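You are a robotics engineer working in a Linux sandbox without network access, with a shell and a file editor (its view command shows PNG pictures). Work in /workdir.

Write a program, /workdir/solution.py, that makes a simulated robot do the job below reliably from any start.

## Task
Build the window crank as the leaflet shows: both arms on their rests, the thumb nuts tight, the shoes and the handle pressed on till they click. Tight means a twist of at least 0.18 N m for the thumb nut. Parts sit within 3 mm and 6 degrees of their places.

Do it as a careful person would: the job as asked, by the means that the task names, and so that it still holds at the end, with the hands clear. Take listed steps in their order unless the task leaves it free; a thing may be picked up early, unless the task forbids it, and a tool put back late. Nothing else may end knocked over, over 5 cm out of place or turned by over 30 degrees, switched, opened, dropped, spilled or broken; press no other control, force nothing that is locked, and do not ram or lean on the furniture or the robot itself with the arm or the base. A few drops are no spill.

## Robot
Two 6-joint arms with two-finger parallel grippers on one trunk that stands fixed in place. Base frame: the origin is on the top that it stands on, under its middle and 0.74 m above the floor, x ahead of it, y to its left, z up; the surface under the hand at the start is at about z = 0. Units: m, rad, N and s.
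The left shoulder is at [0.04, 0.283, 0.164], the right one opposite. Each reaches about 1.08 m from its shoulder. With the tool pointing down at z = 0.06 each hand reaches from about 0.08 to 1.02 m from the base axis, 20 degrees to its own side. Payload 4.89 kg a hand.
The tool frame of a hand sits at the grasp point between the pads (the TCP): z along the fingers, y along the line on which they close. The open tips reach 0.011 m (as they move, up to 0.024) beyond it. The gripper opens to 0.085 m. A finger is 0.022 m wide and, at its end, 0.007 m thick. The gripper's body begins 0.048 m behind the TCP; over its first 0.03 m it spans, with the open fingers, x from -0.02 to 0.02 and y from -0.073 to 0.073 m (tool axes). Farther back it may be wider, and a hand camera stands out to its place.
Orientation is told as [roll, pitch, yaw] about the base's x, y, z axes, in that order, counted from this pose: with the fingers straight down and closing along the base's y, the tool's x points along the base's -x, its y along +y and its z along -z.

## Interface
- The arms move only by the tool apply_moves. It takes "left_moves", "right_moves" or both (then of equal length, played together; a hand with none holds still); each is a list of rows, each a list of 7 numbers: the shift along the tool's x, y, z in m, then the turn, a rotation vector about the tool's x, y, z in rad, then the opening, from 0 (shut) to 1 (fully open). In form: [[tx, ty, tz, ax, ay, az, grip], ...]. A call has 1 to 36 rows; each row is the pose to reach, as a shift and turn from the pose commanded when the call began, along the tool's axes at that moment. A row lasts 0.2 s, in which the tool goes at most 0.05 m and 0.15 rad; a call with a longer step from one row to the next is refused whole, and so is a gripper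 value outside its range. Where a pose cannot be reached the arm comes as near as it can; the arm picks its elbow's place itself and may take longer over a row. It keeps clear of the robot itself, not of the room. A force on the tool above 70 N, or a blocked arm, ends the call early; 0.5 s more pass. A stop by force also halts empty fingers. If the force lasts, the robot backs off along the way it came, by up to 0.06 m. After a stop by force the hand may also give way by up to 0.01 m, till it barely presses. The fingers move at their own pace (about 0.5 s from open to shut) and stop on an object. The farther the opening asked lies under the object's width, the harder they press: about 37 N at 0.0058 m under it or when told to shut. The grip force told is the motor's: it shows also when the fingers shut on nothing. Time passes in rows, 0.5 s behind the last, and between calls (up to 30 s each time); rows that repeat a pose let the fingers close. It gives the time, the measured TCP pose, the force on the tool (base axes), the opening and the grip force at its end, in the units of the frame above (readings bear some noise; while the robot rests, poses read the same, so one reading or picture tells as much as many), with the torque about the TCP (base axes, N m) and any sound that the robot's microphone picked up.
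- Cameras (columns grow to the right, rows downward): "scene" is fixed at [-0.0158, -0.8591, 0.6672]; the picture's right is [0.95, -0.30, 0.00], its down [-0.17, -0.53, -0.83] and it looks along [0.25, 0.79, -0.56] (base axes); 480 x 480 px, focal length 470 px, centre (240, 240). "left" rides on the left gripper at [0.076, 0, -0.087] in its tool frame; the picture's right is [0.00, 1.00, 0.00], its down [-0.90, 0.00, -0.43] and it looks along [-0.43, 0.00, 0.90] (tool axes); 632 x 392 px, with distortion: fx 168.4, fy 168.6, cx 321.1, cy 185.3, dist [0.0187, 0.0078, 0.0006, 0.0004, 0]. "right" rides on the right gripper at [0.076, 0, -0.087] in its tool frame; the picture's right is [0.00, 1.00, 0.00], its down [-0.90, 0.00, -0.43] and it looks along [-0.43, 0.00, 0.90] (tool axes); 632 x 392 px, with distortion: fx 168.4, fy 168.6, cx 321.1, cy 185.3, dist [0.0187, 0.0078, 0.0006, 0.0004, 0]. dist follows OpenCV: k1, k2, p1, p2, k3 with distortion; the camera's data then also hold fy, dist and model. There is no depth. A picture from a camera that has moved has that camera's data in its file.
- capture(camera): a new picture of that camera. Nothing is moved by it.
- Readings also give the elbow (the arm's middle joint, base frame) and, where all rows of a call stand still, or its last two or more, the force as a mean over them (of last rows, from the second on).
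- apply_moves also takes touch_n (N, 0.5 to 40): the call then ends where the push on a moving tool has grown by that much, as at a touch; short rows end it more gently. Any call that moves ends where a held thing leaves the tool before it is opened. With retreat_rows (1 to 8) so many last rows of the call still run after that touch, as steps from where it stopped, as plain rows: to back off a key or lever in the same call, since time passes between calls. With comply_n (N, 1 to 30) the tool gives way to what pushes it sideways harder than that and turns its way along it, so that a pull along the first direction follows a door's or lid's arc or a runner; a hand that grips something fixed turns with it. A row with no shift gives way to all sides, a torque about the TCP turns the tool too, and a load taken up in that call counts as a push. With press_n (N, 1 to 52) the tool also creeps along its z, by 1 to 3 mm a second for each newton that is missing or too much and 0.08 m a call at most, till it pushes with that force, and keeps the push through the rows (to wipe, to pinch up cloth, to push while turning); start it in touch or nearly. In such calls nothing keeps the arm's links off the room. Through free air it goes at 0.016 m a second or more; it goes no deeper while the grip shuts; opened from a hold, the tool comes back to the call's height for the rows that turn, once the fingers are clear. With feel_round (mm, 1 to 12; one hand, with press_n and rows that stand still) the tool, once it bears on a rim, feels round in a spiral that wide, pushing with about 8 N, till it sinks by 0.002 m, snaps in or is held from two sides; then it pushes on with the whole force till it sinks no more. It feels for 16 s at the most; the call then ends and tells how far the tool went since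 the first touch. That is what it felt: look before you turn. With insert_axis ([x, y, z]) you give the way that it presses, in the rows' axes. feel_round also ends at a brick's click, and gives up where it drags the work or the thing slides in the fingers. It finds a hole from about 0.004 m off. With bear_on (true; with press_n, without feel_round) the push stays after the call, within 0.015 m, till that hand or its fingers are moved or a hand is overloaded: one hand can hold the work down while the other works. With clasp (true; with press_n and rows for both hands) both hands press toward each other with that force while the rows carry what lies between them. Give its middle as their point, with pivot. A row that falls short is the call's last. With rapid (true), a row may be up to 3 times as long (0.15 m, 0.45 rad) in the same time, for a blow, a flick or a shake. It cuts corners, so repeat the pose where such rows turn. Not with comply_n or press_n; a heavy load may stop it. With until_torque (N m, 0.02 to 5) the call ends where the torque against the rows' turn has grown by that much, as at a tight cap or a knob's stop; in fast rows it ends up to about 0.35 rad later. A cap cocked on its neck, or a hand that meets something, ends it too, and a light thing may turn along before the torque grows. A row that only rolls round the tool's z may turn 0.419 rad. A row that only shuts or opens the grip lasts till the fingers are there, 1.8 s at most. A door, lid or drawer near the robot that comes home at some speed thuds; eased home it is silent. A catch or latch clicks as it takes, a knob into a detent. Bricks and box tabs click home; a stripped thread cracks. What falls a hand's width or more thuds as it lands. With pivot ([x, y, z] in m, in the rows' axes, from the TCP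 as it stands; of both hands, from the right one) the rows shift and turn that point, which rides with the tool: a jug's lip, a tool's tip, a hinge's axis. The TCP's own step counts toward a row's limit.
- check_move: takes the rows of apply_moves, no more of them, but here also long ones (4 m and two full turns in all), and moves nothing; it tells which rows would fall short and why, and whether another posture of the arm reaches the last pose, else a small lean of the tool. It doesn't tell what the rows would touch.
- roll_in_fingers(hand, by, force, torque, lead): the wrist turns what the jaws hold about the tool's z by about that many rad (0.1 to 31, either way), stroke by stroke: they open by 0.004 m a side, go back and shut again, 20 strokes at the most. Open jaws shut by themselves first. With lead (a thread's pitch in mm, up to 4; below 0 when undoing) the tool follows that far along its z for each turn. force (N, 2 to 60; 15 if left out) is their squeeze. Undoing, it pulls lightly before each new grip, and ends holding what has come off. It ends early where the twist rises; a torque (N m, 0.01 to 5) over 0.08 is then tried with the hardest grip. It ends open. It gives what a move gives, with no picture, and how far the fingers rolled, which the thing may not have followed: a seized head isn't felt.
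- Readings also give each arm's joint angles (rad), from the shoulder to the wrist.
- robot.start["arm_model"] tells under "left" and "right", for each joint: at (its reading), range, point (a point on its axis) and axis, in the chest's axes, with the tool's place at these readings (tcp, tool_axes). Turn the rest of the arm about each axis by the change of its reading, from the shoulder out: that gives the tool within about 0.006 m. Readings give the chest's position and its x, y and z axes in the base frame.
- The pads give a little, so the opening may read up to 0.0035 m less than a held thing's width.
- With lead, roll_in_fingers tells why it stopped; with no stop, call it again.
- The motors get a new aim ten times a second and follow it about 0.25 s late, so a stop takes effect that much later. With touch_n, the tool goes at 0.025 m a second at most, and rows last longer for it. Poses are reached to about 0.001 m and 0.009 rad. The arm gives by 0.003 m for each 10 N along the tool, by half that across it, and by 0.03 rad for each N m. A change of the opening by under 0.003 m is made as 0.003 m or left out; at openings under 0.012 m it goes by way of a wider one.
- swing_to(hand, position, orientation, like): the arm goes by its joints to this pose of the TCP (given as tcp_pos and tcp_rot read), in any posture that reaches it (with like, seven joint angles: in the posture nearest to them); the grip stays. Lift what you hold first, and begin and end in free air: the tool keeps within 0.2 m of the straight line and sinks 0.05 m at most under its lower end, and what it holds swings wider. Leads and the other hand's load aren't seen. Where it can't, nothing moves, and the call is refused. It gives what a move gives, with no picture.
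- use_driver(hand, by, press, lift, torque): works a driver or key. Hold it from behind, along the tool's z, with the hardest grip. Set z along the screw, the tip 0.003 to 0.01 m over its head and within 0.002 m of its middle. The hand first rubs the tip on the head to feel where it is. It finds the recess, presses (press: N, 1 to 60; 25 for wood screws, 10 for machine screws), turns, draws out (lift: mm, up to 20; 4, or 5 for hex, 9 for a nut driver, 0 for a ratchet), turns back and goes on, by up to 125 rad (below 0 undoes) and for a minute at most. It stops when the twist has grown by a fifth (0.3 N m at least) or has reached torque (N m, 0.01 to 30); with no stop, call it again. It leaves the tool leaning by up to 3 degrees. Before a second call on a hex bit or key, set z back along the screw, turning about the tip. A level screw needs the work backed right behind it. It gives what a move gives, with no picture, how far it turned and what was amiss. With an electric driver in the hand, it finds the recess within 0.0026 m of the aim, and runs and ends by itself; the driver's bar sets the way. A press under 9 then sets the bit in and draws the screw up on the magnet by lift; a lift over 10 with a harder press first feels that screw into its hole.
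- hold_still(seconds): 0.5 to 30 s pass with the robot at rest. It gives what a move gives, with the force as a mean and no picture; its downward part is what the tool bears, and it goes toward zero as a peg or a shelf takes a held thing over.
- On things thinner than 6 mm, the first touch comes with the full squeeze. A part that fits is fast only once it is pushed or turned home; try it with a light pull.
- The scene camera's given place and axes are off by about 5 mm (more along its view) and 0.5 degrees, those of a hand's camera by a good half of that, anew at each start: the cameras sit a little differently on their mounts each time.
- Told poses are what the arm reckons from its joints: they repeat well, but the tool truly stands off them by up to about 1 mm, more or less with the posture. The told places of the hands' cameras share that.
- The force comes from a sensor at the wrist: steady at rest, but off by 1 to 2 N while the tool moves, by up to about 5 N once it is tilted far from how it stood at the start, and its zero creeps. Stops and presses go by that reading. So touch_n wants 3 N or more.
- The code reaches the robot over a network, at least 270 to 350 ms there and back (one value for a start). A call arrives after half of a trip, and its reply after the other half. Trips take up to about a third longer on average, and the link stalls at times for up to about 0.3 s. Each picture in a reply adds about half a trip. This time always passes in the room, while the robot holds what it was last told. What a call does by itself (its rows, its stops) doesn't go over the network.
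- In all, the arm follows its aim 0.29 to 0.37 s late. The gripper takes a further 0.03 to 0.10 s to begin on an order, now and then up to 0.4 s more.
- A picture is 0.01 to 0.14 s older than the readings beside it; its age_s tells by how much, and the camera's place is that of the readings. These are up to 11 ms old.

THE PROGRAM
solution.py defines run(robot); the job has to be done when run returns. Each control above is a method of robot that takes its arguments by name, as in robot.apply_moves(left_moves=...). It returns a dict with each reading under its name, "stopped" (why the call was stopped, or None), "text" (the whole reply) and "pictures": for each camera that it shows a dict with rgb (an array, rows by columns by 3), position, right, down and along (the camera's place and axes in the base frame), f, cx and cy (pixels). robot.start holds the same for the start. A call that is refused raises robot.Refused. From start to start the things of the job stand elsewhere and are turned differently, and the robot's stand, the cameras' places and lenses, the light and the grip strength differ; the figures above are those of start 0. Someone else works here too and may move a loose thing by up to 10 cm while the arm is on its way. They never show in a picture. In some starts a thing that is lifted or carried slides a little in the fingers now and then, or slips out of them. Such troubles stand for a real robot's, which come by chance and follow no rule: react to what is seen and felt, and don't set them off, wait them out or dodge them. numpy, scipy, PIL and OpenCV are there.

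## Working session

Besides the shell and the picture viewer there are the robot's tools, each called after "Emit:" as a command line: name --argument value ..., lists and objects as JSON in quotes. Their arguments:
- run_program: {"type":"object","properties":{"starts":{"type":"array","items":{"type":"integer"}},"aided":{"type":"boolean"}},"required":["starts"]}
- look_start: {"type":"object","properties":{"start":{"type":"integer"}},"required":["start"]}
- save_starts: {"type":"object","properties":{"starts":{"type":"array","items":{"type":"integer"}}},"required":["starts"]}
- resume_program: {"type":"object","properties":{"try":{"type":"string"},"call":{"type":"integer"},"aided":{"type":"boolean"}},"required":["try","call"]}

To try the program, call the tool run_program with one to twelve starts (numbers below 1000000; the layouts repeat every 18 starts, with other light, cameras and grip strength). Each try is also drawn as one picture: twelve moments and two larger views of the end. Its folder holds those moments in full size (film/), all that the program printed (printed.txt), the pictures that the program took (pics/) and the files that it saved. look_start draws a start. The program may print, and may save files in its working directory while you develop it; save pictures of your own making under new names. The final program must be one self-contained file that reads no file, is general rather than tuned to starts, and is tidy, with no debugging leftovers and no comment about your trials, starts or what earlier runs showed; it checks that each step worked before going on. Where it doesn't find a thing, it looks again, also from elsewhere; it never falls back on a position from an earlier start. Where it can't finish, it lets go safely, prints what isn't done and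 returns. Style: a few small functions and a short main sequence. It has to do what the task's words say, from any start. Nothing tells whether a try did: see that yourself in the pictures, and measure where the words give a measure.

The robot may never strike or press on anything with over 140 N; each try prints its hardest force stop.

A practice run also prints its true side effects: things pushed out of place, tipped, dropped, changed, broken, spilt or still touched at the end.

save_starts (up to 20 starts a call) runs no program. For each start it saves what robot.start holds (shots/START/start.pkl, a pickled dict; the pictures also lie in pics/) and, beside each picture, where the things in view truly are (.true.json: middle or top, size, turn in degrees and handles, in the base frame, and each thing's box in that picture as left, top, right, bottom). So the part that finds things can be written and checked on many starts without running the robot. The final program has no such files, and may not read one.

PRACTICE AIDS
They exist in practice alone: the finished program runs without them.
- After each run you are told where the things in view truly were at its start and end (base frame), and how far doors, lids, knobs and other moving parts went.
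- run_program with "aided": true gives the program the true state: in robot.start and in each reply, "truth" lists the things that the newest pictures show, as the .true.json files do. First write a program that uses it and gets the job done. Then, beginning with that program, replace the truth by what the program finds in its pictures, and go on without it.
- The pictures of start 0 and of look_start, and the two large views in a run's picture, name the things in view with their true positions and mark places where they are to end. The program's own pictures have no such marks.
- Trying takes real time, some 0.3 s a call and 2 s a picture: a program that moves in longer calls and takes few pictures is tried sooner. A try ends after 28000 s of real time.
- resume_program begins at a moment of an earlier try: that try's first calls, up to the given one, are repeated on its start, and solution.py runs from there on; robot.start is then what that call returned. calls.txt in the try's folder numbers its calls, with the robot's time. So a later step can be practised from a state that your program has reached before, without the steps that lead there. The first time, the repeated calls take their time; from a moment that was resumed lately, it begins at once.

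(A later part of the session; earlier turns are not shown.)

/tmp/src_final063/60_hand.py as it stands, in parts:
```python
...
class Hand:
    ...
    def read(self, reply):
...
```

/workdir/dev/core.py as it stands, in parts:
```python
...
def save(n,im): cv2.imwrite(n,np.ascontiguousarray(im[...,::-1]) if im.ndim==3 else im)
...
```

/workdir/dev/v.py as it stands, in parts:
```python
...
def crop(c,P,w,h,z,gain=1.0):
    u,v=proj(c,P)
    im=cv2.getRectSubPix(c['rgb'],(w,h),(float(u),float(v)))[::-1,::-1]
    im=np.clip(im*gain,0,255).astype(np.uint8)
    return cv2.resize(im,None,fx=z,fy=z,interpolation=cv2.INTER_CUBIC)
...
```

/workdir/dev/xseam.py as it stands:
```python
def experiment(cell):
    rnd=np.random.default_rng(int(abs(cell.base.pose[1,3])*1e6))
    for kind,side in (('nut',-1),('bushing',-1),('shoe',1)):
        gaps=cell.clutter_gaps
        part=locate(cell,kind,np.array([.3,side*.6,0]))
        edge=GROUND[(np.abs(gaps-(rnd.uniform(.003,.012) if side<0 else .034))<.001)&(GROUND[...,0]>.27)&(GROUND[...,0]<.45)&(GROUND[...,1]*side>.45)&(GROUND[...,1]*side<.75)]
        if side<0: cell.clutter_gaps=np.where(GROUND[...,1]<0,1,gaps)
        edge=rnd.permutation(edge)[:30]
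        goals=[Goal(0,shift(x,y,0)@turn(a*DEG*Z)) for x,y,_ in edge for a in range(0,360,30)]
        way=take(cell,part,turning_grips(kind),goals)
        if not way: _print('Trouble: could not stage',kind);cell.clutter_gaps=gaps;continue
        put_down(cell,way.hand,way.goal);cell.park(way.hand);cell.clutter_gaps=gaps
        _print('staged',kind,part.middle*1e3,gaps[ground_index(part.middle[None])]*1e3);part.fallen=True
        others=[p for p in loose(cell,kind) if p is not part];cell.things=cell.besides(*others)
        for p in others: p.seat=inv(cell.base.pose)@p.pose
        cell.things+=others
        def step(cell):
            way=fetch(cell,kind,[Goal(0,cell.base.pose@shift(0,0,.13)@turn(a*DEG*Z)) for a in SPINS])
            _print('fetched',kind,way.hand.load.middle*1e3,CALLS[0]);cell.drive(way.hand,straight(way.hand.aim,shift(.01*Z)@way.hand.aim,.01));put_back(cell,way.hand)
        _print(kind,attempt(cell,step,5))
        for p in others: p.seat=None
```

Emit:
run_program --starts '[190,186,187,184,193,194]' --aided true

```text
start 190: the program ran to its end; ended at 709 s after 307 calls; force stops 0; side effects: none; picture: runs/064_start190/film.png
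truly, at the start (base frame, m): crank operator base middle [0.371, -0.082, 0.056], turned -91.0 degrees; bushing middle [0.19, 0.123, 0.011], turned -180.0 degrees; gear arm middle [0.371, 0.266, 0.028], turned -180.0 degrees; gear arm middle [0.371, 0.176, 0.028], turned -180.0 degrees; worm shaft middle [0.405, -0.335, 0.025], turned -90.0 degrees; gear cover middle [0.305, -0.385, 0.018], turned -90.0 degrees; slide shoe middle [0.271, 0.329, 0.007], turned 134.0 degrees; thumb nut middle [0.237, -0.491, 0.009], turned 44.0 degrees; slide shoe middle [0.259, 0.229, 0.016], turned -151.0 degrees; thumb nut middle [0.376, -0.491, 0.009], turned -116.0 degrees; crank handle middle [0.219, -0.386, 0.019], turned -20.0 degrees; leaflet middle [0.594, -0.088, 0.133], turned -91.0 degrees; gear parts board middle [0.328, 0.22, 0.011], turned -90.0 degrees; worm parts board middle [0.33, -0.385, 0.013], turned -90.0 degrees
truly, at the end (base frame, m): crank operator base middle [0.371, -0.082, 0.056], turned -91.0 degrees; bushing middle [0.507, -0.795, 0.011], turned 80.0 degrees; gear arm middle [0.371, 0.266, 0.028], turned -180.0 degrees; bushing middle [0.167, 0.312, 0.011], turned -112.0 degrees; gear arm middle [0.371, 0.176, 0.028], turned -180.0 degrees; worm shaft middle [0.405, -0.335, 0.025], turned -90.0 degrees; gear cover middle [0.305, -0.385, 0.018], turned -90.0 degrees; slide shoe middle [0.271, 0.329, 0.007], turned 134.0 degrees; thumb nut middle [0.34, -0.562, 0.009], turned -121.0 degrees; slide shoe middle [0.259, 0.229, 0.016], turned -151.0 degrees; thumb nut middle [0.376, -0.491, 0.009], turned -116.0 degrees; crank handle middle [0.219, -0.386, 0.019], turned -20.0 degrees; basil pizza slice middle [0.335, -0.85, 0.021], turned -93.0 degrees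; olive pizza slice middle [0.25, -0.85, 0.021], turned -90.0 degrees; serving board middle [0.25, -0.85, 0.005], turned -90.0 degrees; pepperoni pizza slice middle [0.165, -0.85, 0.021], turned -87.0 degrees
staged nut [ 361.8 -674.1   12. ] [10.]
fetched nut [ 399.9 -622.6   41.6] 154
Trouble: the nut slipped out of the fingers
Trouble: there is no clear way for the right hand
fetched nut [ 341.5 -563.7   40.5] 277
nut True
FAILED 14 Trouble('the bushing slipped out of the fingers') 
cpu 146 calls 307

start 186: the program ran to its end; ended at 707 s after 295 calls; force stops 0; side effects: none; picture: runs/064_start186/film.png
truly, at the start (base frame, m): crank operator base middle [0.347, 0.022, 0.056], turned -91.0 degrees; bushing middle [0.308, 0.43, 0.006], turned -48.0 degrees; gear arm middle [0.373, 0.37, 0.028], turned 180.0 degrees; gear arm middle [0.373, 0.28, 0.028], turned 180.0 degrees; worm shaft middle [0.405, -0.235, 0.025], turned -90.0 degrees; gear cover middle [0.298, -0.229, 0.018], turned 89.0 degrees; slide shoe middle [0.368, 0.222, 0.009], turned 175.0 degrees; thumb nut middle [0.425, -0.295, 0.018], turned -119.0 degrees; thumb nut middle [0.29, -0.384, 0.01], turned -176.0 degrees; crank handle middle [0.219, -0.286, 0.019], turned -19.0 degrees; leaflet middle [0.595, 0.038, 0.133], turned -90.0 degrees; faucet body middle [0.4, 0.69, 0.071], turned -90.0 degrees; worm parts board middle [0.33, -0.285, 0.013], turned -90.0 degrees
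truly, at the end (base frame, m): crank operator base middle [0.347, 0.022, 0.056], turned -91.0 degrees; bushing middle [0.308, 0.43, 0.006], turned -48.0 degrees; gear arm middle [0.373, 0.37, 0.028], turned 180.0 degrees; gear arm middle [0.373, 0.28, 0.028], turned 180.0 degrees; worm shaft middle [0.405, -0.235, 0.025], turned -90.0 degrees; gear cover middle [0.298, -0.229, 0.018], turned 89.0 degrees; thumb nut middle [0.425, -0.295, 0.018], turned -119.0 degrees; slide shoe middle [0.369, 0.471, 0.007], turned 145.0 degrees; thumb nut middle [0.49, -0.519, 0.009], turned -39.0 degrees; crank handle middle [0.219, -0.285, 0.019], turned -19.0 degrees; gear parts board middle [0.33, 0.325, 0.011], turned -90.0 degrees; faucet body middle [0.4, 0.69, 0.071], turned -90.0 degrees
staged nut [ 445.9 -578.2   12. ] [8.]
fetched nut [ 488.5 -519.3   41. ] 150
nut True
staged bushing [ 445.9 -576.6    6.5] [10.]
fetched bushing [ 444.1 -568.3   35.8] 219
bushing True
staged shoe [352.  512.4   7.8] [34.8]
fetched shoe [352.8 506.2  37.5] 287
shoe True
cpu 151 calls 295

start 187: the program ran to its end; ended at 593 s after 253 calls; force stops 0; side effects: none; picture: runs/064_start187/film.png
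truly, at the start (base frame, m): crank operator base middle [0.351, -0.076, 0.056], turned -85.0 degrees; bushing middle [0.267, 0.157, 0.015], turned -8.0 degrees; gear arm middle [0.373, 0.27, 0.028], turned 180.0 degrees; bushing middle [0.182, 0.329, 0.006], turned -93.0 degrees; gear arm middle [0.373, 0.18, 0.028], turned 180.0 degrees; worm shaft middle [0.405, -0.335, 0.025], turned -90.0 degrees; gear cover middle [0.305, -0.385, 0.018], turned -90.0 degrees; thumb nut middle [0.491, -0.347, 0.009], turned -131.0 degrees; thumb nut middle [0.206, -0.274, 0.013], turned 9.0 degrees; crank handle middle [0.219, -0.386, 0.019], turned -20.0 degrees; leaflet middle [0.588, -0.062, 0.133], turned -90.0 degrees; gear parts board middle [0.33, 0.225, 0.011], turned -90.0 degrees; worm parts board middle [0.33, -0.385, 0.013], turned -90.0 degrees
truly, at the end (base frame, m): crank operator base middle [0.351, -0.076, 0.056], turned -85.0 degrees; bushing middle [0.491, -0.556, 0.006], turned -76.0 degrees; gear arm middle [0.373, 0.27, 0.028], turned 180.0 degrees; bushing middle [0.182, 0.329, 0.006], turned -93.0 degrees; gear arm middle [0.373, 0.18, 0.028], turned 180.0 degrees; slide shoe middle [0.222, 0.23, 0.016], turned 46.0 degrees; thumb nut middle [0.43, -0.616, 0.009], turned -163.0 degrees; slide shoe middle [0.16, 0.195, 0.007], turned 146.0 degrees; gear parts board middle [0.33, 0.225, 0.011], turned -90.0 degrees; faucet body middle [0.4, 0.59, 0.071], turned -90.0 degrees
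staged nut [ 448.5 -680.1   11.7] [8.]
fetched nut [ 429.1 -615.9   41.3] 146
nut True
staged bushing [ 448.5 -678.3    6.7] [10.]
fetched bushing [ 490.1 -556.8   36.1] 235
bushing True
Trouble: could not stage shoe
cpu 128 calls 253

start 184: the program ran to its end; ended at 589 s after 240 calls; force stops 0; side effects: none; picture: runs/064_start184/film.png
truly, at the start (base frame, m): crank operator base middle [0.316, 0.018, 0.056], turned -107.0 degrees; bushing middle [0.407, 0.43, 0.006], turned 13.0 degrees; gear arm middle [0.373, 0.37, 0.028], turned 180.0 degrees; bushing middle [0.489, 0.353, 0.006], turned 92.0 degrees; gear arm middle [0.373, 0.28, 0.028], turned 180.0 degrees; worm shaft middle [0.405, -0.235, 0.025], turned -90.0 degrees; gear cover middle [0.305, -0.285, 0.018], turned -90.0 degrees; slide shoe middle [0.492, 0.293, 0.007], turned -118.0 degrees; thumb nut middle [0.398, -0.274, 0.018], turned 146.0 degrees; slide shoe middle [0.221, 0.357, 0.016], turned 63.0 degrees; thumb nut middle [0.263, -0.385, 0.01], turned -47.0 degrees; crank handle middle [0.219, -0.286, 0.019], turned -20.0 degrees; leaflet middle [0.594, 0.012, 0.133], turned -91.0 degrees; gear parts board middle [0.33, 0.325, 0.011], turned -90.0 degrees; faucet body middle [0.4, 0.69, 0.071], turned -90.0 degrees
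truly, at the end (base frame, m): crank operator base middle [0.316, 0.018, 0.056], turned -107.0 degrees; bushing middle [0.407, 0.43, 0.006], turned 13.0 degrees; gear arm middle [0.373, 0.37, 0.028], turned 180.0 degrees; bushing middle [0.34, -0.523, 0.006], turned 1.0 degrees; gear arm middle [0.373, 0.28, 0.028], turned 180.0 degrees; worm shaft middle [0.405, -0.235, 0.025], turned -90.0 degrees; gear cover middle [0.305, -0.285, 0.018], turned -90.0 degrees; slide shoe middle [0.492, 0.293, 0.007], turned -118.0 degrees; thumb nut middle [0.398, -0.274, 0.018], turned 146.0 degrees; slide shoe middle [0.221, 0.357, 0.016], turned 63.0 degrees; thumb nut middle [0.43, -0.493, 0.009], turned -90.0 degrees; crank handle middle [0.219, -0.285, 0.019], turned -20.0 degrees; gear parts board middle [0.33, 0.325, 0.011], turned -90.0 degrees; faucet body middle [0.4, 0.69, 0.071], turned -90.0 degrees
staged nut [ 439.8 -584.2   12. ] [6.]
fetched nut [ 430.1 -522.6   40.8] 152
nut True
staged bushing [ 442.1 -578.4    6.5] [12.]
fetched bushing [ 442.1 -570.2   35. ] 220
bushing True
Trouble: could not stage shoe
cpu 131 calls 240

start 193: the program ran to its end; ended at 243 s after 92 calls; force stops 0; side effects: none; picture: runs/064_start193/film.png
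truly, at the start (base frame, m): crank operator base middle [0.296, -0.339, 0.056], turned -93.0 degrees; bushing middle [0.442, -0.062, 0.006], turned 48.0 degrees; gear arm middle [0.323, 0.02, 0.028], turned -180.0 degrees; bushing middle [0.383, -0.128, 0.006], turned -69.0 degrees; gear arm middle [0.323, -0.07, 0.028], turned -180.0 degrees; worm shaft middle [0.343, -0.598, 0.025], turned -94.0 degrees; gear cover middle [0.126, -0.737, 0.009], turned -15.0 degrees; slide shoe middle [0.121, -0.107, 0.007], turned -20.0 degrees; thumb nut middle [0.371, -0.739, 0.018], turned 6.0 degrees; slide shoe middle [0.134, 0.078, 0.009], turned 15.0 degrees; thumb nut middle [0.394, -0.641, 0.018], turned -144.0 degrees; crank handle middle [0.154, -0.636, 0.019], turned -25.0 degrees; worm parts board middle [0.265, -0.643, 0.013], turned -94.0 degrees; gear parts board middle [0.28, -0.025, 0.011], turned -90.0 degrees; leaflet middle [0.541, -0.338, 0.133], turned -89.0 degrees; basil pizza slice middle [0.285, -1.1, 0.021], turned -93.0 degrees
truly, at the end (base frame, m): crank operator base middle [0.296, -0.339, 0.056], turned -93.0 degrees; bushing middle [0.442, -0.062, 0.006], turned 48.0 degrees; gear arm middle [0.323, 0.02, 0.028], turned -180.0 degrees; bushing middle [0.383, -0.128, 0.006], turned -69.0 degrees; gear arm middle [0.323, -0.07, 0.028], turned -180.0 degrees; worm shaft middle [0.343, -0.598, 0.025], turned -94.0 degrees; gear cover middle [0.126, -0.737, 0.009], turned -15.0 degrees; slide shoe middle [0.121, -0.107, 0.007], turned -20.0 degrees; thumb nut middle [0.371, -0.739, 0.018], turned 6.0 degrees; slide shoe middle [0.134, 0.078, 0.009], turned 15.0 degrees; thumb nut middle [0.394, -0.641, 0.018], turned -144.0 degrees; crank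 handle middle [0.154, -0.636, 0.019], turned -25.0 degrees; gear parts board middle [0.28, -0.025, 0.011], turned -90.0 degrees; faucet body middle [0.35, 0.34, 0.071], turned -90.0 degrees
Trouble: could not stage nut
Trouble: could not stage bushing
Trouble: could not stage shoe
cpu 76 calls 92

start 194: the program ran to its end; ended at 642 s after 264 calls; force stops 0; side effects: none; picture: runs/064_start194/film.png
truly, at the start (base frame, m): crank operator base middle [0.396, 0.03, 0.056], turned -81.0 degrees; bushing middle [0.337, 0.432, 0.006], turned 129.0 degrees; gear arm middle [0.373, 0.37, 0.028], turned 180.0 degrees; bushing middle [0.176, 0.389, 0.011], turned 0.0 degrees; gear arm middle [0.373, 0.28, 0.028], turned 180.0 degrees; worm shaft middle [0.405, -0.235, 0.025], turned -90.0 degrees; gear cover middle [0.419, -0.381, 0.015], turned 86.0 degrees; slide shoe middle [0.27, 0.424, 0.007], turned 157.0 degrees; thumb nut middle [0.328, -0.371, 0.018], turned 114.0 degrees; slide shoe middle [0.218, 0.217, 0.009], turned -163.0 degrees; thumb nut middle [0.266, -0.384, 0.011], turned 0.0 degrees; leaflet middle [0.59, 0.017, 0.133], turned -89.0 degrees; gear parts board middle [0.33, 0.325, 0.011], turned -90.0 degrees; worm parts board middle [0.33, -0.285, 0.013], turned -90.0 degrees; faucet body middle [0.4, 0.69, 0.071], turned -90.0 degrees
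truly, at the end (base frame, m): crank operator base middle [0.396, 0.03, 0.056], turned -81.0 degrees; bushing middle [0.337, 0.432, 0.006], turned 129.0 degrees; gear arm middle [0.373, 0.37, 0.028], turned -180.0 degrees; gear arm middle [0.373, 0.28, 0.028], turned -180.0 degrees; gear cover middle [0.419, -0.381, 0.015], turned 86.0 degrees; slide shoe middle [0.27, 0.424, 0.007], turned 157.0 degrees; thumb nut middle [0.328, -0.371, 0.018], turned 114.0 degrees; slide shoe middle [0.218, 0.217, 0.009], turned -163.0 degrees; thumb nut middle [0.37, -0.51, 0.009], turned 98.0 degrees; crank handle middle [0.219, -0.286, 0.019], turned -21.0 degrees; gear parts board middle [0.33, 0.325, 0.011], turned -90.0 degrees; faucet body middle [0.4, 0.69, 0.071], turned -90.0 degrees
staged nut [ 413.5 -571.8   12.8] [10.]
fetched nut [ 430.4 -510.    41.5] 152
nut True
staged bushing [ 443.6 -574.1   11.8] [10.]
fetched bushing [ 460.4 -511.    36.6] 248
bushing True
Trouble: could not stage shoe
cpu 139 calls 264
```

```bash
cd /workdir; grep -H -E "CLEARS|shoved|Trouble" runs/064_*/trace.txt | cut -c1-150; sed -n '/step 1/,$p' runs/064_start190/trace.txt | cut -c1-170 | head -70
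```

```text
runs/064_start190/trace.txt:Trouble: the nut slipped out of the fingers
runs/064_start190/trace.txt:Trouble: there is no clear way for the right hand
runs/064_start190/trace.txt:    raise Trouble(f"the {part.kind} slipped out of the fingers")
runs/064_start190/trace.txt:<run_path>.Trouble: the bushing slipped out of the fingers
== step 1 at call 74
 #83 inspect nut True [ 155.5 -547.6   11.5] tilt0 3s ERR[ 0.5  0.4 -0.6] t0/0
  plan nut 1s right cost1.4 lean30/30 goal[ 362.  -674.    11.9] tilt0
  #87 refit nut d[ 0.5  0.1 -0.1] r[-0. -0. -0.] s0.79 ERR[ 1.   0.6 -0.8] t0/0
  #91 refit nut held d[ 0.1 -0.1  0. ] r[-0.   0.1 -0.1] s0.44 ERR[-1.2  0.   0.1] t0/0
  #92 picked o26.0
   hunt nut 2.34
   hunt nut 2.12
 #118 HUNT nut True b[591.1   2.2   9.1] 18s ERR[ 1.  1. -1.] t0/1
 #124 inspect nut True [ 361.7 -672.9   11.4] tilt0 3s ERR[ 0.7  1.1 -0.7] t0/0
  plan nut 0s None
  plan nut 1s right cost1.7 lean15/15 goal[ 400.  -622.    11.9] tilt0
  #128 refit nut d[ 0.1 -0.6  0.1] r[-0. -0. -0.] s0.77 ERR[ 0.8  0.6 -0.6] t0/0
  #132 refit nut held d[-0.2  0.2  0. ] r[-0.   0.   0.1] s0.70 ERR[0.5 1.  0.4] t0/0
  #133 picked o26.0
 #145 inspect nut True [ 399.5 -621.9   11.4] tilt0 2s ERR[ 0.5  0.1 -0.7] t0/0
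  plan nut 0s right cost0.3 lean0/0 goal[371.6 -81.7 130.3] tilt0
  #149 refit nut d[ 0.   0.1 -0.2] r[-0. -0. -0.] s0.61 ERR[ 0.5  0.2 -0.9] t0/0
  #153 refit nut held d[-1.  -0.1  0. ] r[-0.1 -0.2 -0. ] s0.57 ERR[-1.2  0.4  1. ] t1/0
  #154 picked o25.3
  #156 apply r {} p[ 399.  -621.6  113.3] f[-0.5 -0.2 -0.9] o0.0 stopped in row 5 (right hand): the held thing left the tool
Trouble: the nut slipped out of the fingers
   hunt nut 2.06
   hunt nut 2.14
 #183 HUNT nut True b[450.  -54.3   4.4] 18s ERR[ 0.4  0.9 -0.7] t180/179
 #189 inspect nut True [ 308.5 -531.2    5.6] tilt180 3s ERR[ 0.5  0.8 -0.3] t180/180
  plan nut 0s right cost12.7 lean45/45 goal[ 310.  -592.3   17.3] tilt90
  #193 refit nut d[ 0.5 -0.3 -0.2] r[0. 0. 0.] s0.61 ERR[ 1.   0.5 -0.5] t180/180
  #197 refit nut held d[ 0.1  0.1 -0. ] r[-0.   0.4 -0.2] s0.69 ERR[-1.1  0.4 -0.5] t180/180
  #198 picked o25.5
 #213 inspect nut True [ 311.5 -592.7   13.7] tilt89 6s ERR[ 1.2 -0.2  0.7] t90/89
  plan nut 0s right cost5.9 lean14/60 goal[ 370.  -592.3   16.7] tilt15
  #217 refit nut d[ 0.   0.3 -0.4] r[ 0.  -0.   0.3] s0.70 ERR[1.2 0.1 0.2] t90/89
  #221 refit nut held d[ 0.4 -0.4  0.1] r[ 0.  -0.5  0.8] s0.53 ERR[-0.4  0.4 -0. ] t90/90
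  #222 picked o25.3
Trouble: there is no clear way for the right hand
  #226 HOLD nut x4 d[-0.3 -0.1  0.2] r[-0.  -2.6 -0.1] ev26>33 ERR[-0.8  0.1 -0. ] t76/78 0s
 #247 inspect nut True [ 400.3 -561.3   12.3] tilt95 6s ERR[ 0.9  1.3 -0.4] t90/95
  plan nut 0s right cost3.7 lean35/45 goal[ 340.  -562.2   13.3] tilt15
  #251 refit nut d[ 0.3  0.1 -0. ] r[-0.  0.  0.] s0.71 ERR[ 1.2  1.3 -0.5] t90/95
  #255 refit nut held d[-0.6  0.2  0. ] r[-0.  -0.  -0.5] s0.51 ERR[-1.3 -0.1  1.1] t90/95
  #256 picked o25.3
 #268 inspect nut True [ 341.3 -563.1   11.5] tilt0 3s ERR[ 1.3 -0.1 -0.6] t0/0
  plan nut 0s right cost0.3 lean0/0 goal[371.3 -81.8 130.3] tilt0
  #272 refit nut d[-0.2 -0.3 -0.3] r[-0. -0. -0.] s0.63 ERR[ 1.1 -0.3 -0.9] t0/0
  #276 refit nut held d[-0.4  0.1  0. ] r[-0.  -0.3 -0. ] s0.56 ERR[-0.8 -0.   0.9] t0/0
  #277 picked o25.3
  #280 HOLD nut x-1 d[-0.5  0.2  0.3] r[-0.  -2.4 -0. ] ev31>42 ERR[-1.4  0.9  0.8] t0/3 0s
 #296 inspect bushing True [189.6 123.3  11.8] tilt141 6s ERR[-0.4  0.3  0.8] t40/141
  plan bushing 0s right cost2.3 lean10/15 goal[ 448. -678.    9.] tilt165
  #300 refit bushing d[-0.1 -0.3  0.1] r[-0.  -0.   0.3] s0.74 ERR[-0.5 -0.   1. ] t40/141
  #304 refit bushing held d[ 0.6 -0.1 -0. ] r[0.1 0.2 1. ] s0.61 ERR[0.7 0.4 0.1] t40/141
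  #305 picked o21.2
  #307 apply r {} p[ 449.1 -684.5  179.2] f[-1.  -0.3  0.2] o0.0 heard: thud | stopped in row 35 (right hand): the held thing left the tool
Traceback (most recent call last):
  File "solution.py", line 2314, in run
    if 'experiment' in globals(): experiment(cell)
                                  ~~~~~~~~~~^^^^^^
  File "solution.py", line 2334, in experiment
    put_down(cell,way.hand,way.goal);cell.park(way.hand);cell.clutter_gaps=gaps
    ~~~~~~~~^^^^^^^^^^^^^^^^^^^^^^^^
  File "solution.py", line 1678, in put_down
    cell.travel(hand, shift(0.025 * Z) @ T, [T])
    ~~~~~~~~~~~^^^^^^^^^^^^^^^^^^^^^^^^^^^^^^^^^
  File "solution.py", line 1160, in travel
    if self.go(hand, goal, then) or any(
       ~~~~~~~^^^^^^^^^^^^^^^^^^
  File "solution.py", line 1149, in go
    self.drive(hand, rows)
    ~~~~~~~~~~^^^^^^^^^^^^
```

```bash
cd /workdir; python3 - <<'E'
s=open('dev/xseam.py').read()
s=s.replace("(('nut',-1),('bushing',-1),('shoe',1))","(('nut',-1),('bushing',-1),('shoe',-1))")
s=s.replace("edge=rnd.permutation(edge)[:30]","edge=rnd.permutation(edge)[:30]-[0,rnd.uniform(.008,.018),0]")
s=s.replace("*side<.75","*side<.99")
open('dev/xseam.py','w').write(s)
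E
./mk "" 1 dev/xseam.py
```

```text
        _print(kind,attempt(cell,step,5))
        for p in others: p.seat=None
```

Emit:
run_program --starts '[186,187,184,194]' --aided true

```text
start 186: the program ran to its end; ended at 2393 s after 1118 calls; force stops 0; side effects: crank shoe0 is still touched; picture: runs/065_start186/film.png
truly, at the start (base frame, m): crank operator base middle [0.347, 0.022, 0.056], turned -91.0 degrees; bushing middle [0.308, 0.43, 0.006], turned -48.0 degrees; gear arm middle [0.373, 0.37, 0.028], turned 180.0 degrees; gear arm middle [0.373, 0.28, 0.028], turned 180.0 degrees; worm shaft middle [0.405, -0.235, 0.025], turned -90.0 degrees; gear cover middle [0.298, -0.229, 0.018], turned 89.0 degrees; slide shoe middle [0.368, 0.222, 0.009], turned 175.0 degrees; thumb nut middle [0.425, -0.295, 0.018], turned -119.0 degrees; thumb nut middle [0.29, -0.384, 0.01], turned -176.0 degrees; crank handle middle [0.219, -0.286, 0.019], turned -19.0 degrees; leaflet middle [0.595, 0.038, 0.133], turned -90.0 degrees; faucet body middle [0.4, 0.69, 0.071], turned -90.0 degrees; worm parts board middle [0.33, -0.285, 0.013], turned -90.0 degrees
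truly, at the end (base frame, m): crank operator base middle [0.347, 0.022, 0.056], turned -91.0 degrees; gear arm middle [0.373, 0.37, 0.028], turned 180.0 degrees; bushing middle [0.443, -0.595, 0.023], turned -16.0 degrees; gear arm middle [0.373, 0.28, 0.028], turned 180.0 degrees; worm shaft middle [0.405, -0.235, 0.025], turned -90.0 degrees; gear cover middle [0.298, -0.229, 0.018], turned 89.0 degrees; slide shoe middle [0.314, 0.461, 0.61], turned -28.0 degrees; thumb nut middle [0.425, -0.295, 0.018], turned -119.0 degrees; crank handle middle [0.219, -0.285, 0.019], turned -19.0 degrees
staged nut [ 445.9 -598.1   14.3] [0.]
Trouble: no loose nut was found
Trouble: no loose nut was found
Trouble: no loose nut was found
Trouble: no loose nut was found
Trouble: no loose nut was found
nut False
staged bushing [ 442.6 -595.3   23.8] [0.]
Trouble: no loose bushing was found
Trouble: no loose bushing was found
Trouble: no loose bushing was found
Trouble: no loose bushing was found
Trouble: no loose bushing was found
bushing False
FAILED 14 NoWay('there is no clear way for the left hand') 
cpu 420 calls 1118

start 187: the program ran to its end; ended at 202 s after 83 calls; force stops 0; side effects: none; picture: runs/065_start187/film.png
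truly, at the start (base frame, m): crank operator base middle [0.351, -0.076, 0.056], turned -85.0 degrees; bushing middle [0.267, 0.157, 0.015], turned -8.0 degrees; gear arm middle [0.373, 0.27, 0.028], turned 180.0 degrees; bushing middle [0.182, 0.329, 0.006], turned -93.0 degrees; gear arm middle [0.373, 0.18, 0.028], turned 180.0 degrees; worm shaft middle [0.405, -0.335, 0.025], turned -90.0 degrees; gear cover middle [0.305, -0.385, 0.018], turned -90.0 degrees; thumb nut middle [0.491, -0.347, 0.009], turned -131.0 degrees; thumb nut middle [0.206, -0.274, 0.013], turned 9.0 degrees; crank handle middle [0.219, -0.386, 0.019], turned -20.0 degrees; leaflet middle [0.588, -0.062, 0.133], turned -90.0 degrees; gear parts board middle [0.33, 0.225, 0.011], turned -90.0 degrees; worm parts board middle [0.33, -0.385, 0.013], turned -90.0 degrees
truly, at the end (base frame, m): crank operator base middle [0.351, -0.076, 0.056], turned -85.0 degrees; bushing middle [0.267, 0.157, 0.015], turned -8.0 degrees; gear arm middle [0.373, 0.27, 0.028], turned 180.0 degrees; bushing middle [0.182, 0.329, 0.006], turned -93.0 degrees; gear arm middle [0.373, 0.18, 0.028], turned 180.0 degrees; worm shaft middle [0.405, -0.335, 0.025], turned -90.0 degrees; gear cover middle [0.305, -0.385, 0.018], turned -90.0 degrees; slide shoe middle [0.222, 0.23, 0.016], turned 46.0 degrees; thumb nut middle [0.491, -0.347, 0.009], turned -131.0 degrees; slide shoe middle [0.16, 0.195, 0.007], turned 146.0 degrees; thumb nut middle [0.206, -0.274, 0.013], turned 9.0 degrees; worm parts board middle [0.33, -0.385, 0.013], turned -90.0 degrees; gear parts board middle [0.33, 0.225, 0.011], turned -90.0 degrees; leaflet middle [0.588, -0.062, 0.133], turned -90.0 degrees; faucet body middle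 [0.4, 0.59, 0.071], turned -90.0 degrees
FAILED 14 Trouble('the fingers did not close on the nut') 
cpu 60 calls 83

start 184: the program ran to its end; ended at 943 s after 387 calls; force stops 0; side effects: none; picture: runs/065_start184/film.png
truly, at the start (base frame, m): crank operator base middle [0.316, 0.018, 0.056], turned -107.0 degrees; bushing middle [0.407, 0.43, 0.006], turned 13.0 degrees; gear arm middle [0.373, 0.37, 0.028], turned 180.0 degrees; bushing middle [0.489, 0.353, 0.006], turned 92.0 degrees; gear arm middle [0.373, 0.28, 0.028], turned 180.0 degrees; worm shaft middle [0.405, -0.235, 0.025], turned -90.0 degrees; gear cover middle [0.305, -0.285, 0.018], turned -90.0 degrees; slide shoe middle [0.492, 0.293, 0.007], turned -118.0 degrees; thumb nut middle [0.398, -0.274, 0.018], turned 146.0 degrees; slide shoe middle [0.221, 0.357, 0.016], turned 63.0 degrees; thumb nut middle [0.263, -0.385, 0.01], turned -47.0 degrees; crank handle middle [0.219, -0.286, 0.019], turned -20.0 degrees; leaflet middle [0.594, 0.012, 0.133], turned -91.0 degrees; gear parts board middle [0.33, 0.325, 0.011], turned -90.0 degrees; faucet body middle [0.4, 0.69, 0.071], turned -90.0 degrees
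truly, at the end (base frame, m): crank operator base middle [0.316, 0.018, 0.056], turned -107.0 degrees; bushing middle [0.407, 0.43, 0.006], turned 13.0 degrees; gear arm middle [0.373, 0.37, 0.028], turned 180.0 degrees; gear arm middle [0.373, 0.28, 0.028], turned 180.0 degrees; worm shaft middle [0.405, -0.235, 0.025], turned -90.0 degrees; gear cover middle [0.315, -0.256, 0.018], turned -90.0 degrees; slide shoe middle [0.43, -0.523, 0.007], turned -26.0 degrees; thumb nut middle [0.398, -0.274, 0.018], turned 146.0 degrees; thumb nut middle [0.263, -0.385, 0.01], turned -47.0 degrees; crank handle middle [0.219, -0.285, 0.019], turned -19.0 degrees; basil pizza slice middle [0.335, -0.75, 0.021], turned -93.0 degrees; worm parts board middle [0.33, -0.285, 0.013], turned -90.0 degrees; olive pizza slice middle [0.25, -0.75, 0.021], turned -90.0 degrees; serving board middle [0.25, -0.75, 0.005], turned -90.0 degrees
Trouble: could not stage nut
staged bushing [ 445.8 -587.5    6.6] [2.]
Trouble: the fingers did not close on the bushing
Trouble: the fingers did not close on the bushing
Trouble: the fingers did not close on the bushing
Trouble: the fingers did not close on the bushing
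Trouble: the fingers did not close on the bushing
bushing False
staged shoe [ 447.9 -593.9   19.2] [0.]
fetched shoe [ 438.8 -519.1   37.8] 379
shoe True
cpu 190 calls 387

start 194: the program ran to its end; ended at 1710 s after 734 calls; force stops 0; side effects: none; picture: runs/065_start194/film.png
truly, at the start (base frame, m): crank operator base middle [0.396, 0.03, 0.056], turned -81.0 degrees; bushing middle [0.337, 0.432, 0.006], turned 129.0 degrees; gear arm middle [0.373, 0.37, 0.028], turned 180.0 degrees; bushing middle [0.176, 0.389, 0.011], turned 0.0 degrees; gear arm middle [0.373, 0.28, 0.028], turned 180.0 degrees; worm shaft middle [0.405, -0.235, 0.025], turned -90.0 degrees; gear cover middle [0.419, -0.381, 0.015], turned 86.0 degrees; slide shoe middle [0.27, 0.424, 0.007], turned 157.0 degrees; thumb nut middle [0.328, -0.371, 0.018], turned 114.0 degrees; slide shoe middle [0.218, 0.217, 0.009], turned -163.0 degrees; thumb nut middle [0.266, -0.384, 0.011], turned 0.0 degrees; leaflet middle [0.59, 0.017, 0.133], turned -89.0 degrees; gear parts board middle [0.33, 0.325, 0.011], turned -90.0 degrees; worm parts board middle [0.33, -0.285, 0.013], turned -90.0 degrees; faucet body middle [0.4, 0.69, 0.071], turned -90.0 degrees
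truly, at the end (base frame, m): crank operator base middle [0.396, 0.03, 0.056], turned -81.0 degrees; bushing middle [0.337, 0.432, 0.006], turned 129.0 degrees; gear arm middle [0.373, 0.37, 0.028], turned -180.0 degrees; gear arm middle [0.373, 0.28, 0.028], turned -180.0 degrees; slide shoe middle [0.27, 0.424, 0.007], turned 157.0 degrees; thumb nut middle [0.328, -0.371, 0.018], turned 114.0 degrees; slide shoe middle [0.217, 0.219, 0.009], turned 123.0 degrees; crank handle middle [0.219, -0.285, 0.019], turned -21.0 degrees; gear parts board middle [0.33, 0.325, 0.011], turned -90.0 degrees; leaflet middle [0.59, 0.017, 0.133], turned -89.0 degrees
staged nut [ 368.9 -583.6   12.3] [0.]
fetched nut [ 340.  -509.8   41.2] 188
nut True
staged bushing [ 447.8 -588.7   11.5] [0.]
Trouble: no loose bushing was found
Trouble: no loose bushing was found
Trouble: no loose bushing was found
Trouble: no loose bushing was found
Trouble: no loose bushing was found
bushing False
FAILED 14 Trouble('the shoe slipped out of the fingers') 
cpu 394 calls 734
```

```bash
cd /workdir; grep -H -E "CLEARS|shoved" runs/065_*/trace.txt | cut -c1-150; sed -n '/step 1/,$p' runs/065_start184/trace.txt | cut -c1-190 | sed -n '12,50p'; sed -n '/step 1/,$p' runs/065_start187/trace.txt | cut -c1-190 | head -8
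```

```text
runs/065_start194/trace.txt:  #133 CLEARS_UP True at [ 370.5 -582.2   10.6]
 #133 inspect bushing True [ 446.5 -579.9    6. ] tilt0 5s ERR[0.5 8.1 0. ] t0/0
  plan bushing 1s right cost3.2 lean30/30 goal[316.4  17.4 130.1] tilt0
  #137 refit bushing d[-0.9 -0.4 -0.1] r[0. 0. 0.] s0.29 ERR[-0.4  7.7 -0.1] t0/0
Trouble: the fingers did not close on the bushing
 #157 inspect bushing False [ 445.6 -580.3    5.9] tilt0 1s ERR[-0.4 24.7 -0.1] t0/0
 #160 notice 0s arm[374 280] arm[374 370] sho[490 292] sho[220 358] cov[ 304 -286] wor[ 406 -236] han[ 218 -286] nut[ 398 -274] nut[ 263 -386]
 #163 notice 0s arm[374 280] arm[374 370] sho[490 292] sho[220 358] cov[ 304 -286] wor[ 406 -236] han[ 218 -286] nut[ 398 -274] nut[ 263 -386]
 #166 notice 0s arm[374 280] arm[374 370] sho[490 292] sho[220 358] cov[ 304 -286] wor[ 406 -236] han[ 218 -286] nut[ 398 -274] nut[ 263 -386]
 #169 notice 0s arm[374 280] arm[374 370] sho[490 292] sho[220 358] cov[ 304 -286] wor[ 406 -236] han[ 218 -286] nut[ 398 -274] nut[ 263 -386] bus[ 290 -212]
   hunt bushing 2.17
   hunt bushing 1.86
 #187 HUNT bushing True b[225.5  44.   21.5] 20s ERR[-155.1  394.2   14.4] t0/88
 #196 inspect bushing True [ 295.8 -209.8   21.3] tilt117 5s ERR[-150.2  395.2   15.3] t0/117
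  plan bushing 0s left cost1.9 lean18/15 goal[ 430.  -132.5   11.1] tilt30
  #203 refit bushing d[-0.6  0.6 -0. ] r[0.  0.  0.7] s0.21 ERR[-150.8  395.8   15.3] t0/63
  #205 apply l {'touch_n': 5} p[ 295.3 -218.9   51.5] f[ 0.2 -0.8  0.3] o30.4 stopped in row 5 (left hand): touch
Trouble: the fingers did not close on the bushing
 #225 inspect bushing True [ 295.4 -211.5   21.7] tilt54 6s ERR[-150.6  393.5   15.7] t0/54
  plan bushing 0s left cost1.8 lean9/15 goal[ 400.  -132.4   11.6] tilt30
  #229 refit bushing d[0.4 0.3 0. ] r[0.  0.  1.5] s0.22 ERR[-150.2  393.8   15.7] t0/54
  #231 apply l {'touch_n': 5} p[ 295.3 -215.2   50.8] f[-0.1 -0.7  1. ] o31.2 stopped in row 5 (left hand): touch
Trouble: the fingers did not close on the bushing
 #251 inspect bushing True [ 295.9 -209.8   20.5] tilt113 5s ERR[-150.1  395.2   14.5] t0/113
  plan bushing 0s right cost1.9 lean22/15 goal[ 400.  -102.3   11.1] tilt30
  #258 refit bushing d[-1.   3.7  0.1] r[-0.   0.   0.8] s0.25 ERR[-151.   398.8   14.6] t0/67
  #260 apply r {'touch_n': 5} p[ 295.5 -218.2   52.1] f[ 0.9 -1.2  0.8] o30.4 stopped in row 4 (right hand): touch
Trouble: the fingers did not close on the bushing
 #281 inspect bushing True [ 295.6 -209.2   20.9] tilt65 6s ERR[-150.4  395.8   14.9] t0/65
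  plan bushing 0s left cost1.9 lean20/15 goal[ 400.  -132.6   11.1] tilt30
  #288 refit bushing d[0.6 2.1 0.1] r[0.  0.  0.6] s0.25 ERR[-149.8  398.    15. ] t0/65
  #290 apply l {'touch_n': 5} p[ 296.8 -218.5   52.2] f[ 0.3 -1.3  0.7] o30.4 stopped in row 5 (left hand): touch
Trouble: the fingers did not close on the bushing
 #304 inspect shoe True [492.  292.9   8.4] tilt0 3s ERR[ 0.  -0.1  1.2] t0/0
  plan shoe 1s right cost0.4 lean0/0 goal[ 448.  -593.6    7.5] tilt0
  #308 refit shoe d[-0.1 -0.   0.2] r[-0. -0. -0.] s0.57 ERR[-0.1 -0.1  1.3] t0/0
  #312 refit shoe held d[-0.   0.2  0. ] r[-0.1 -0.   0. ] s0.40 ERR[ 0.1  0.1 -1.3] t0/0
  #313 picked o17.5
  #317 apply r {'touch_n': 5} p[ 447.9 -594.    38.4] f[-0.2 -0.2  1.6] o17.5 stopped in row 8 (right hand): touch
   hunt shoe 2.99
== step 1 at call 69
 #75 inspect nut True [ 490.6 -347.    11.5] tilt0 3s ERR[-0.4 -0.  -0.6] t0/0
  plan nut 1s right cost0.3 lean0/0 goal[ 446.  -696.9   11.9] tilt0
  #79 refit nut d[-0.   0.1  0.1] r[ 0. -0.  0.] s0.63 ERR[-0.4  0.1 -0.5] t0/0
  #81 apply r {'touch_n': 5} p[ 490.8 -347.1   31.9] f[-0.4 -0.3  0.6] o34.8 head pan, tilt: [-0.112, 1.201] | stopped in row 7 (right hand): touch
Traceback (most recent call last):
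  File "solution.py", line 2314, in run
    if 'experiment' in globals(): experiment(cell)
```

```bash
cd /workdir; ls runs/065_start187/pics | grep png | tail -4; python3 - <<'E'
from PIL import Image
import glob
fs=sorted(glob.glob('/workdir/runs/065_start187/pics/*.png'))[-3:]
m=Image.new('RGB',(1264,784))
for i,f in enumerate(fs): m.paste(Image.open(f),(632*(i%2),392*(i//2)))
m.paste(Image.open('/workdir/runs/065_start187/film.png').crop((120,600,520,1000)),(700,392))
m.save('/tmp/a.png')
E
cat src/60_hand.py | sed -n 1,162p
```

```text
089_right.png
094_right.png
097_right.png
102_right.png
# ---------------------------------------------------------------- the hands

FULL = 0.085
TIGHT = 0.27  # N m, half as much again as the nuts need


class Trouble(Exception):
    """A step went wrong or cannot be done as things stand."""


class NoWay(Trouble):
    """The planned pose cannot be reached; nothing is amiss with the work."""


def tip_reach(opening):
    """How far the finger tips stand beyond the TCP: they swing forward as they shut."""
    return np.sqrt(0.0575 ** 2 - (opening / 2 - 0.0057) ** 2) - 0.033


@functools.lru_cache(64)
def finger_points(opening):
    """Points on the skin of both fingers, in the tool frame."""
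    pad = [(x, y, z) for x in (-11, -5.5, 0, 5.5, 11) for y in (0, 7) for z in (0, 6, 12, 20, 28, 37)]
    back = [(x, y, z) for x in (-8, 0, 8) for y, z in ((11, 9), (15, 17), (20, 26), (26, 36), (32, 46), (34, 58))]
    links = [(x, y, z) for x in (-19.5, 19.5) for y, z in ((7, 40), (2, 46), (12, 46), (7, 54), (7, 62))]
    points = np.array(pad + back + links) * MM * [1, 1, -1] + [0, opening / 2, tip_reach(opening)]
    return np.r_[points, points * [1, -1, 1]]


def gripper_shape(opening):
    s, tip, inner = Shape(), tip_reach(opening) / MM, opening / 2 / MM
    for k in (-1, 1):
        s.box((-11, 11), (k * (inner + 1.5), k * (inner + 7)), (tip - 38, tip - 1.5))
        s.box((-8, 8), (k * (inner + 5), k * (inner + 13)), (tip - 45, tip - 7))
        s.box((-20, 20), (k * (0.72 * inner + 2), k * (inner + 34)), (-90, tip - 42))
    return s.box((-20, 20), (-75, 75), (-140, -50)).box((-38, 38), (-75, 75), (-140, -70))


def steps_needed(poses, step):
    gaps = np.array([difference(b, a) for a, b in zip(poses, poses[1:])])
    return max(np.linalg.norm(gaps[:, :3], axis=1).max() / step, np.linalg.norm(gaps[:, 3:], axis=1).max() / 0.14)


def straight(start, goal, step=0.04):
    count = max(1, int(np.ceil(steps_needed([start, goal], step))))
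    return [nudged(start, difference(goal, start) * k / count) for k in range(1, count + 1)]


class Hand:
    def __init__(self, robot, side):
        self.robot, self.side = robot, side
        self.arm = Arm(robot.start, side)
        self.mount, self.table_hue = MOUNT, None
        self.skew = np.eye(4)  # where this hand sees the base, in the frame of the base
        self.load, self.hold = None, None  # the part in the fingers, and its pose in the tool frame
        self.source = None  # the pose in which that part lay
        self.gap, self.heard = FULL, ""
        self.read(robot.start)
        self.aim = self.pose

    def read(self, reply):
        self.reply = reply
        self.heard += str(reply.get("heard", ""))
        self.pose = shift(reply[self.side + "_tcp_pos"])
        self.pose[:3, :3] = Rotation.from_euler("xyz", reply[self.side + "_tcp_rot"]).as_matrix() @ DOWN[:3, :3]
        self.angles = np.array(reply[self.side + "_joint angles"])[JOINTS]
        self.opening = reply[self.side + "_opening"]
        self.force = np.array(reply[self.side + "_force"])
        if self.load:
            self.load.pose = self.pose @ self.hold

    def call(self, control, **arguments):
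        try:
            return getattr(self.robot, control)(**arguments)
        except self.robot.Refused as refusal:
            raise Trouble(f"{control} was refused: {refusal}") from None

    def carry_as(self, T):
        """Notes the load's present pose."""
        self.load.pose, self.hold = T, inv(self.pose) @ T

    def check_load(self):
        """Raises Trouble if the fingers have lost their load, and notes where the part may have landed."""
        if self.load and self.opening < 0.6 * self.load.width:
            part, self.load = self.load, None
            part.fallen = True
            part.pose = shift(*part.middle[:2], 0.012) @ shift(-middle_of(part.kind))
            raise Trouble(f"the {part.kind} slipped out of the fingers")

    def rows(self, poses):
        """The poses as rows from the present aim, with turns that go on smoothly past half a round."""
        rows, last = [], np.zeros(3)
        for T in inv(self.aim) @ np.array(poses):
            ways = rotvec(T) - np.outer((0, 1, -1), unit(rotvec(T) + 1e-12) * 2 * np.pi)
            last = min(ways, key=lambda way: np.linalg.norm(way - last))
            rows.append([*map(float, T[:3, 3]), *map(float, last), self.gap / FULL])
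        return {self.side + "_moves": rows}

    def objection(self, poses):
        """The first of the poses that the robot's own guard would keep the arm from, if there is one."""
        poses = [poses[k] for k in np.linspace(len(poses) - 1, 0, min(len(poses), 36)).round().astype(int)[::-1]]
        short = re.search(r"fall short: row (\d+)", self.call("check_move", **self.rows(poses))["text"])
        return poses[int(short[1]) - 1] if short else None

    def follow(self, poses, **options):
        """Runs the poses as rows. Returns why the arm stopped, if it did."""
        while poses:
            poses = [T for a, b in zip([self.aim, *poses], poses) for T in straight(a, b, 0.048)]
            run, poses = poses[:36], poses[36:]
            self.read(self.call("apply_moves", **self.rows(run), **options))
            aim = run[-1]
            error = difference(self.pose, aim)
            if self.reply["stopped"] or "press_n" in options or np.linalg.norm(error[:3]) > 3 * MM:
                self.aim = self.pose
            else:
                self.aim = nudged(aim, error * np.repeat([1.0 if distance(aim, self.aim) > 0.04 else 0.4, 0.3], 3))
            self.check_load()
            if self.reply["stopped"] or distance(self.pose, aim) > 0.02 and not options:
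                return self.reply["stopped"] or "it fell short"
        return None

    def glide(self, goal, step=0.04, **options):
        return self.follow(straight(self.aim, goal, step), **options)

    def settle(self, goal):
        """Goes to the pose, and tries again while the joints' friction leaves the tool off it."""
        for _ in range(5):
            self.glide(goal)
            if distance(self.pose, goal) < 0.3 * MM and np.linalg.norm(difference(self.pose, goal)[3:]) < 0.25 * DEG:
                break

    def press(self, force, way=None, rows=2, **options):
        """Pushes along the tool, or in the given direction."""
        if way is not None:
            options["insert_axis"] = [float(c) for c in way @ self.aim[:3, :3]]
        self.follow([self.aim] * rows, press_n=force, **options)

    def screw(self):
        """Rolls the nut between the fingers down its thread. Returns whether it came tight."""
        for _ in range(5):
            self.read(self.call("roll_in_fingers", hand=self.side, by=31, force=20, torque=TIGHT, lead=1.5))
            self.aim = self.pose
            if "stopped:" in self.reply["text"]:
                break
        return "torque asked for" in self.reply["text"]

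    def set_gap(self, gap):
        self.gap = float(np.clip(gap, 0, FULL))
        self.follow([self.aim])

    def let_go(self, play=8 * MM):
        self.load = None
        self.set_gap(self.opening + play)

    def strain(self, T):
        """How unlike the arm's ease a tool pose is."""
        angles = self.arm.solve(T)
        if angles is None:
            return np.inf
        return (angle_between(T[:3, 2], -Z) / (35 * DEG)) ** 2 + 0.12 * np.abs(angles - EASE).sum()
```

View /tmp/a.png

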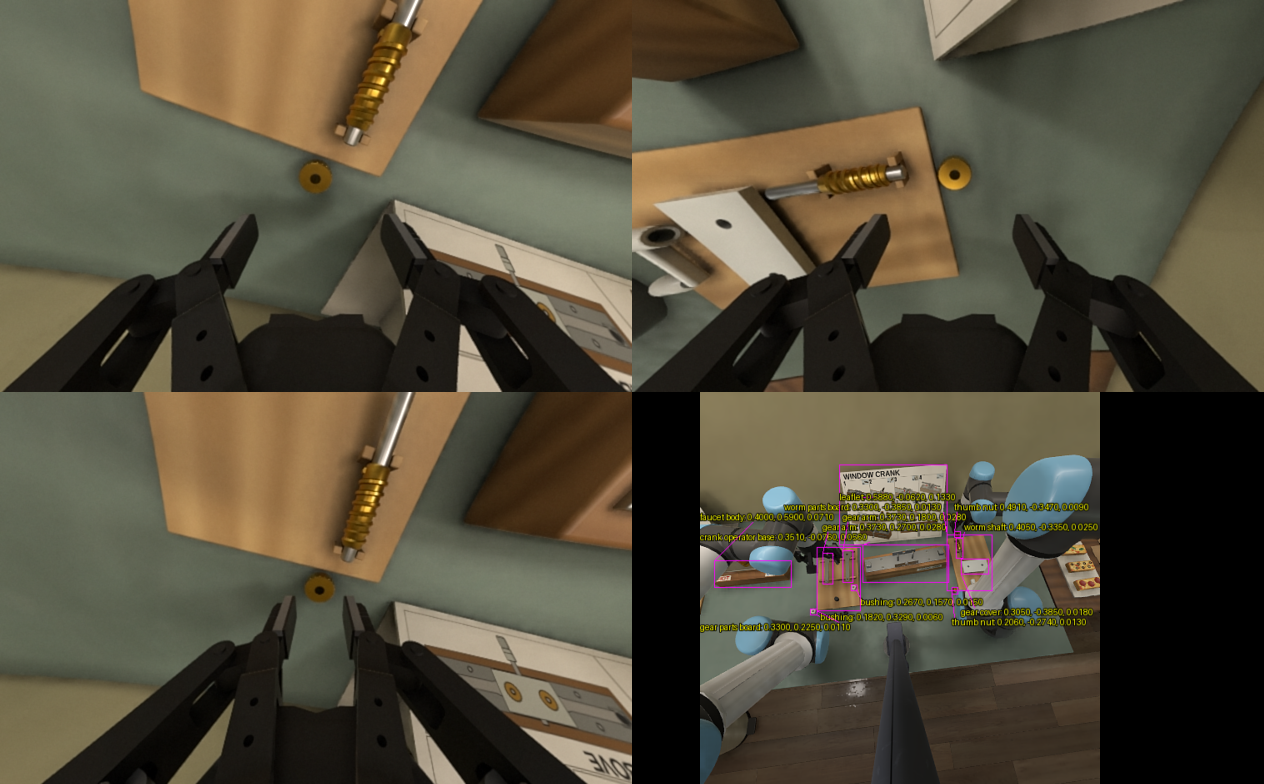

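```bash
cd /workdir; grep -n -A14 "^class Thing" src/30_parts.py; grep -n "\.all(" src/*.py | cut -c1-170
```

```text
98:class Thing:
99-    """Something on the bench. A part that has been built in has a seat: its pose in the base's frame."""
100-
101-    def __init__(self, kind, pose):
102-        self.kind, self.pose, self.seat = kind, pose, None
103-        self.shape = SHAPES[kind]
104-        self.width = 0.0  # between the pads, while it is held
105-        self.fallen = False  # it may lie anyhow, and on the work as well
106-
107-    @property
108-    def middle(self):
109-        return carry(self.pose, middle_of(self.kind))
110-
111-
112-@functools.cache
src/40_view.py:101:        seen = ((pixels > border) & (pixels < np.array(self.picture["rgb"].shape[1::-1]) - 1 - border)).all(1)
src/50_arm.py:64:        return angles if ((self.limits[:, 0] < angles) & (angles < self.limits[:, 1])).all() else None
src/70_cell.py:198:        tall = self.all("base") + self.all("leaflet") + self.all("foot")
src/75_scout.py:111:        while len(cell.all(kind)) < count:
src/75_scout.py:124:        for x, y, _ in (carry(inv(board.pose), part.middle) for part in cell.all(kind)):
src/75_scout.py:134:    cell.things, cell.clutter_gaps = cell.all("foot"), np.ones(GROUND.shape[:2])
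src/75_scout.py:138:    leaflet = cell.all("leaflet")[0]
src/75_scout.py:146:    for board in cell.all("board"):
src/75_scout.py:149:        near = np.mean([part.middle for part in cell.all(kind)] or [cell.base.middle], axis=0)
src/75_scout.py:150:        search(cell, near, lambda: len(cell.all(kind)) == count, tries=4)
src/75_scout.py:172:    return [part for part in cell.all(kind) if part.seat is None]
src/80_handling.py:175:        cramped = any(np.linalg.norm([x, y, 0] - foot.middle) < 0.29 for foot in cell.all("foot"))
src/80_handling.py:214:    leans_on_board = any(board.shape.clearance(board.pose, skin).min() < 0.6 * MM for board in cell.all("board"))
src/80_handling.py:233:    skin = skin if touching.all() else skin[~touching]
src/90_job.py:130:    if len(cell.all(part.kind)) < STOCK[part.kind]:
src/90_job.py:142:    return next((part for part in cell.all(kind) if part.seat is not None and part.seat[0, 3] * x >= 0), None)
src/90_job.py:276:    worm, hanging = cell.all("worm")[0], frame([0, -0.052, 0.08], X, -Z)
```

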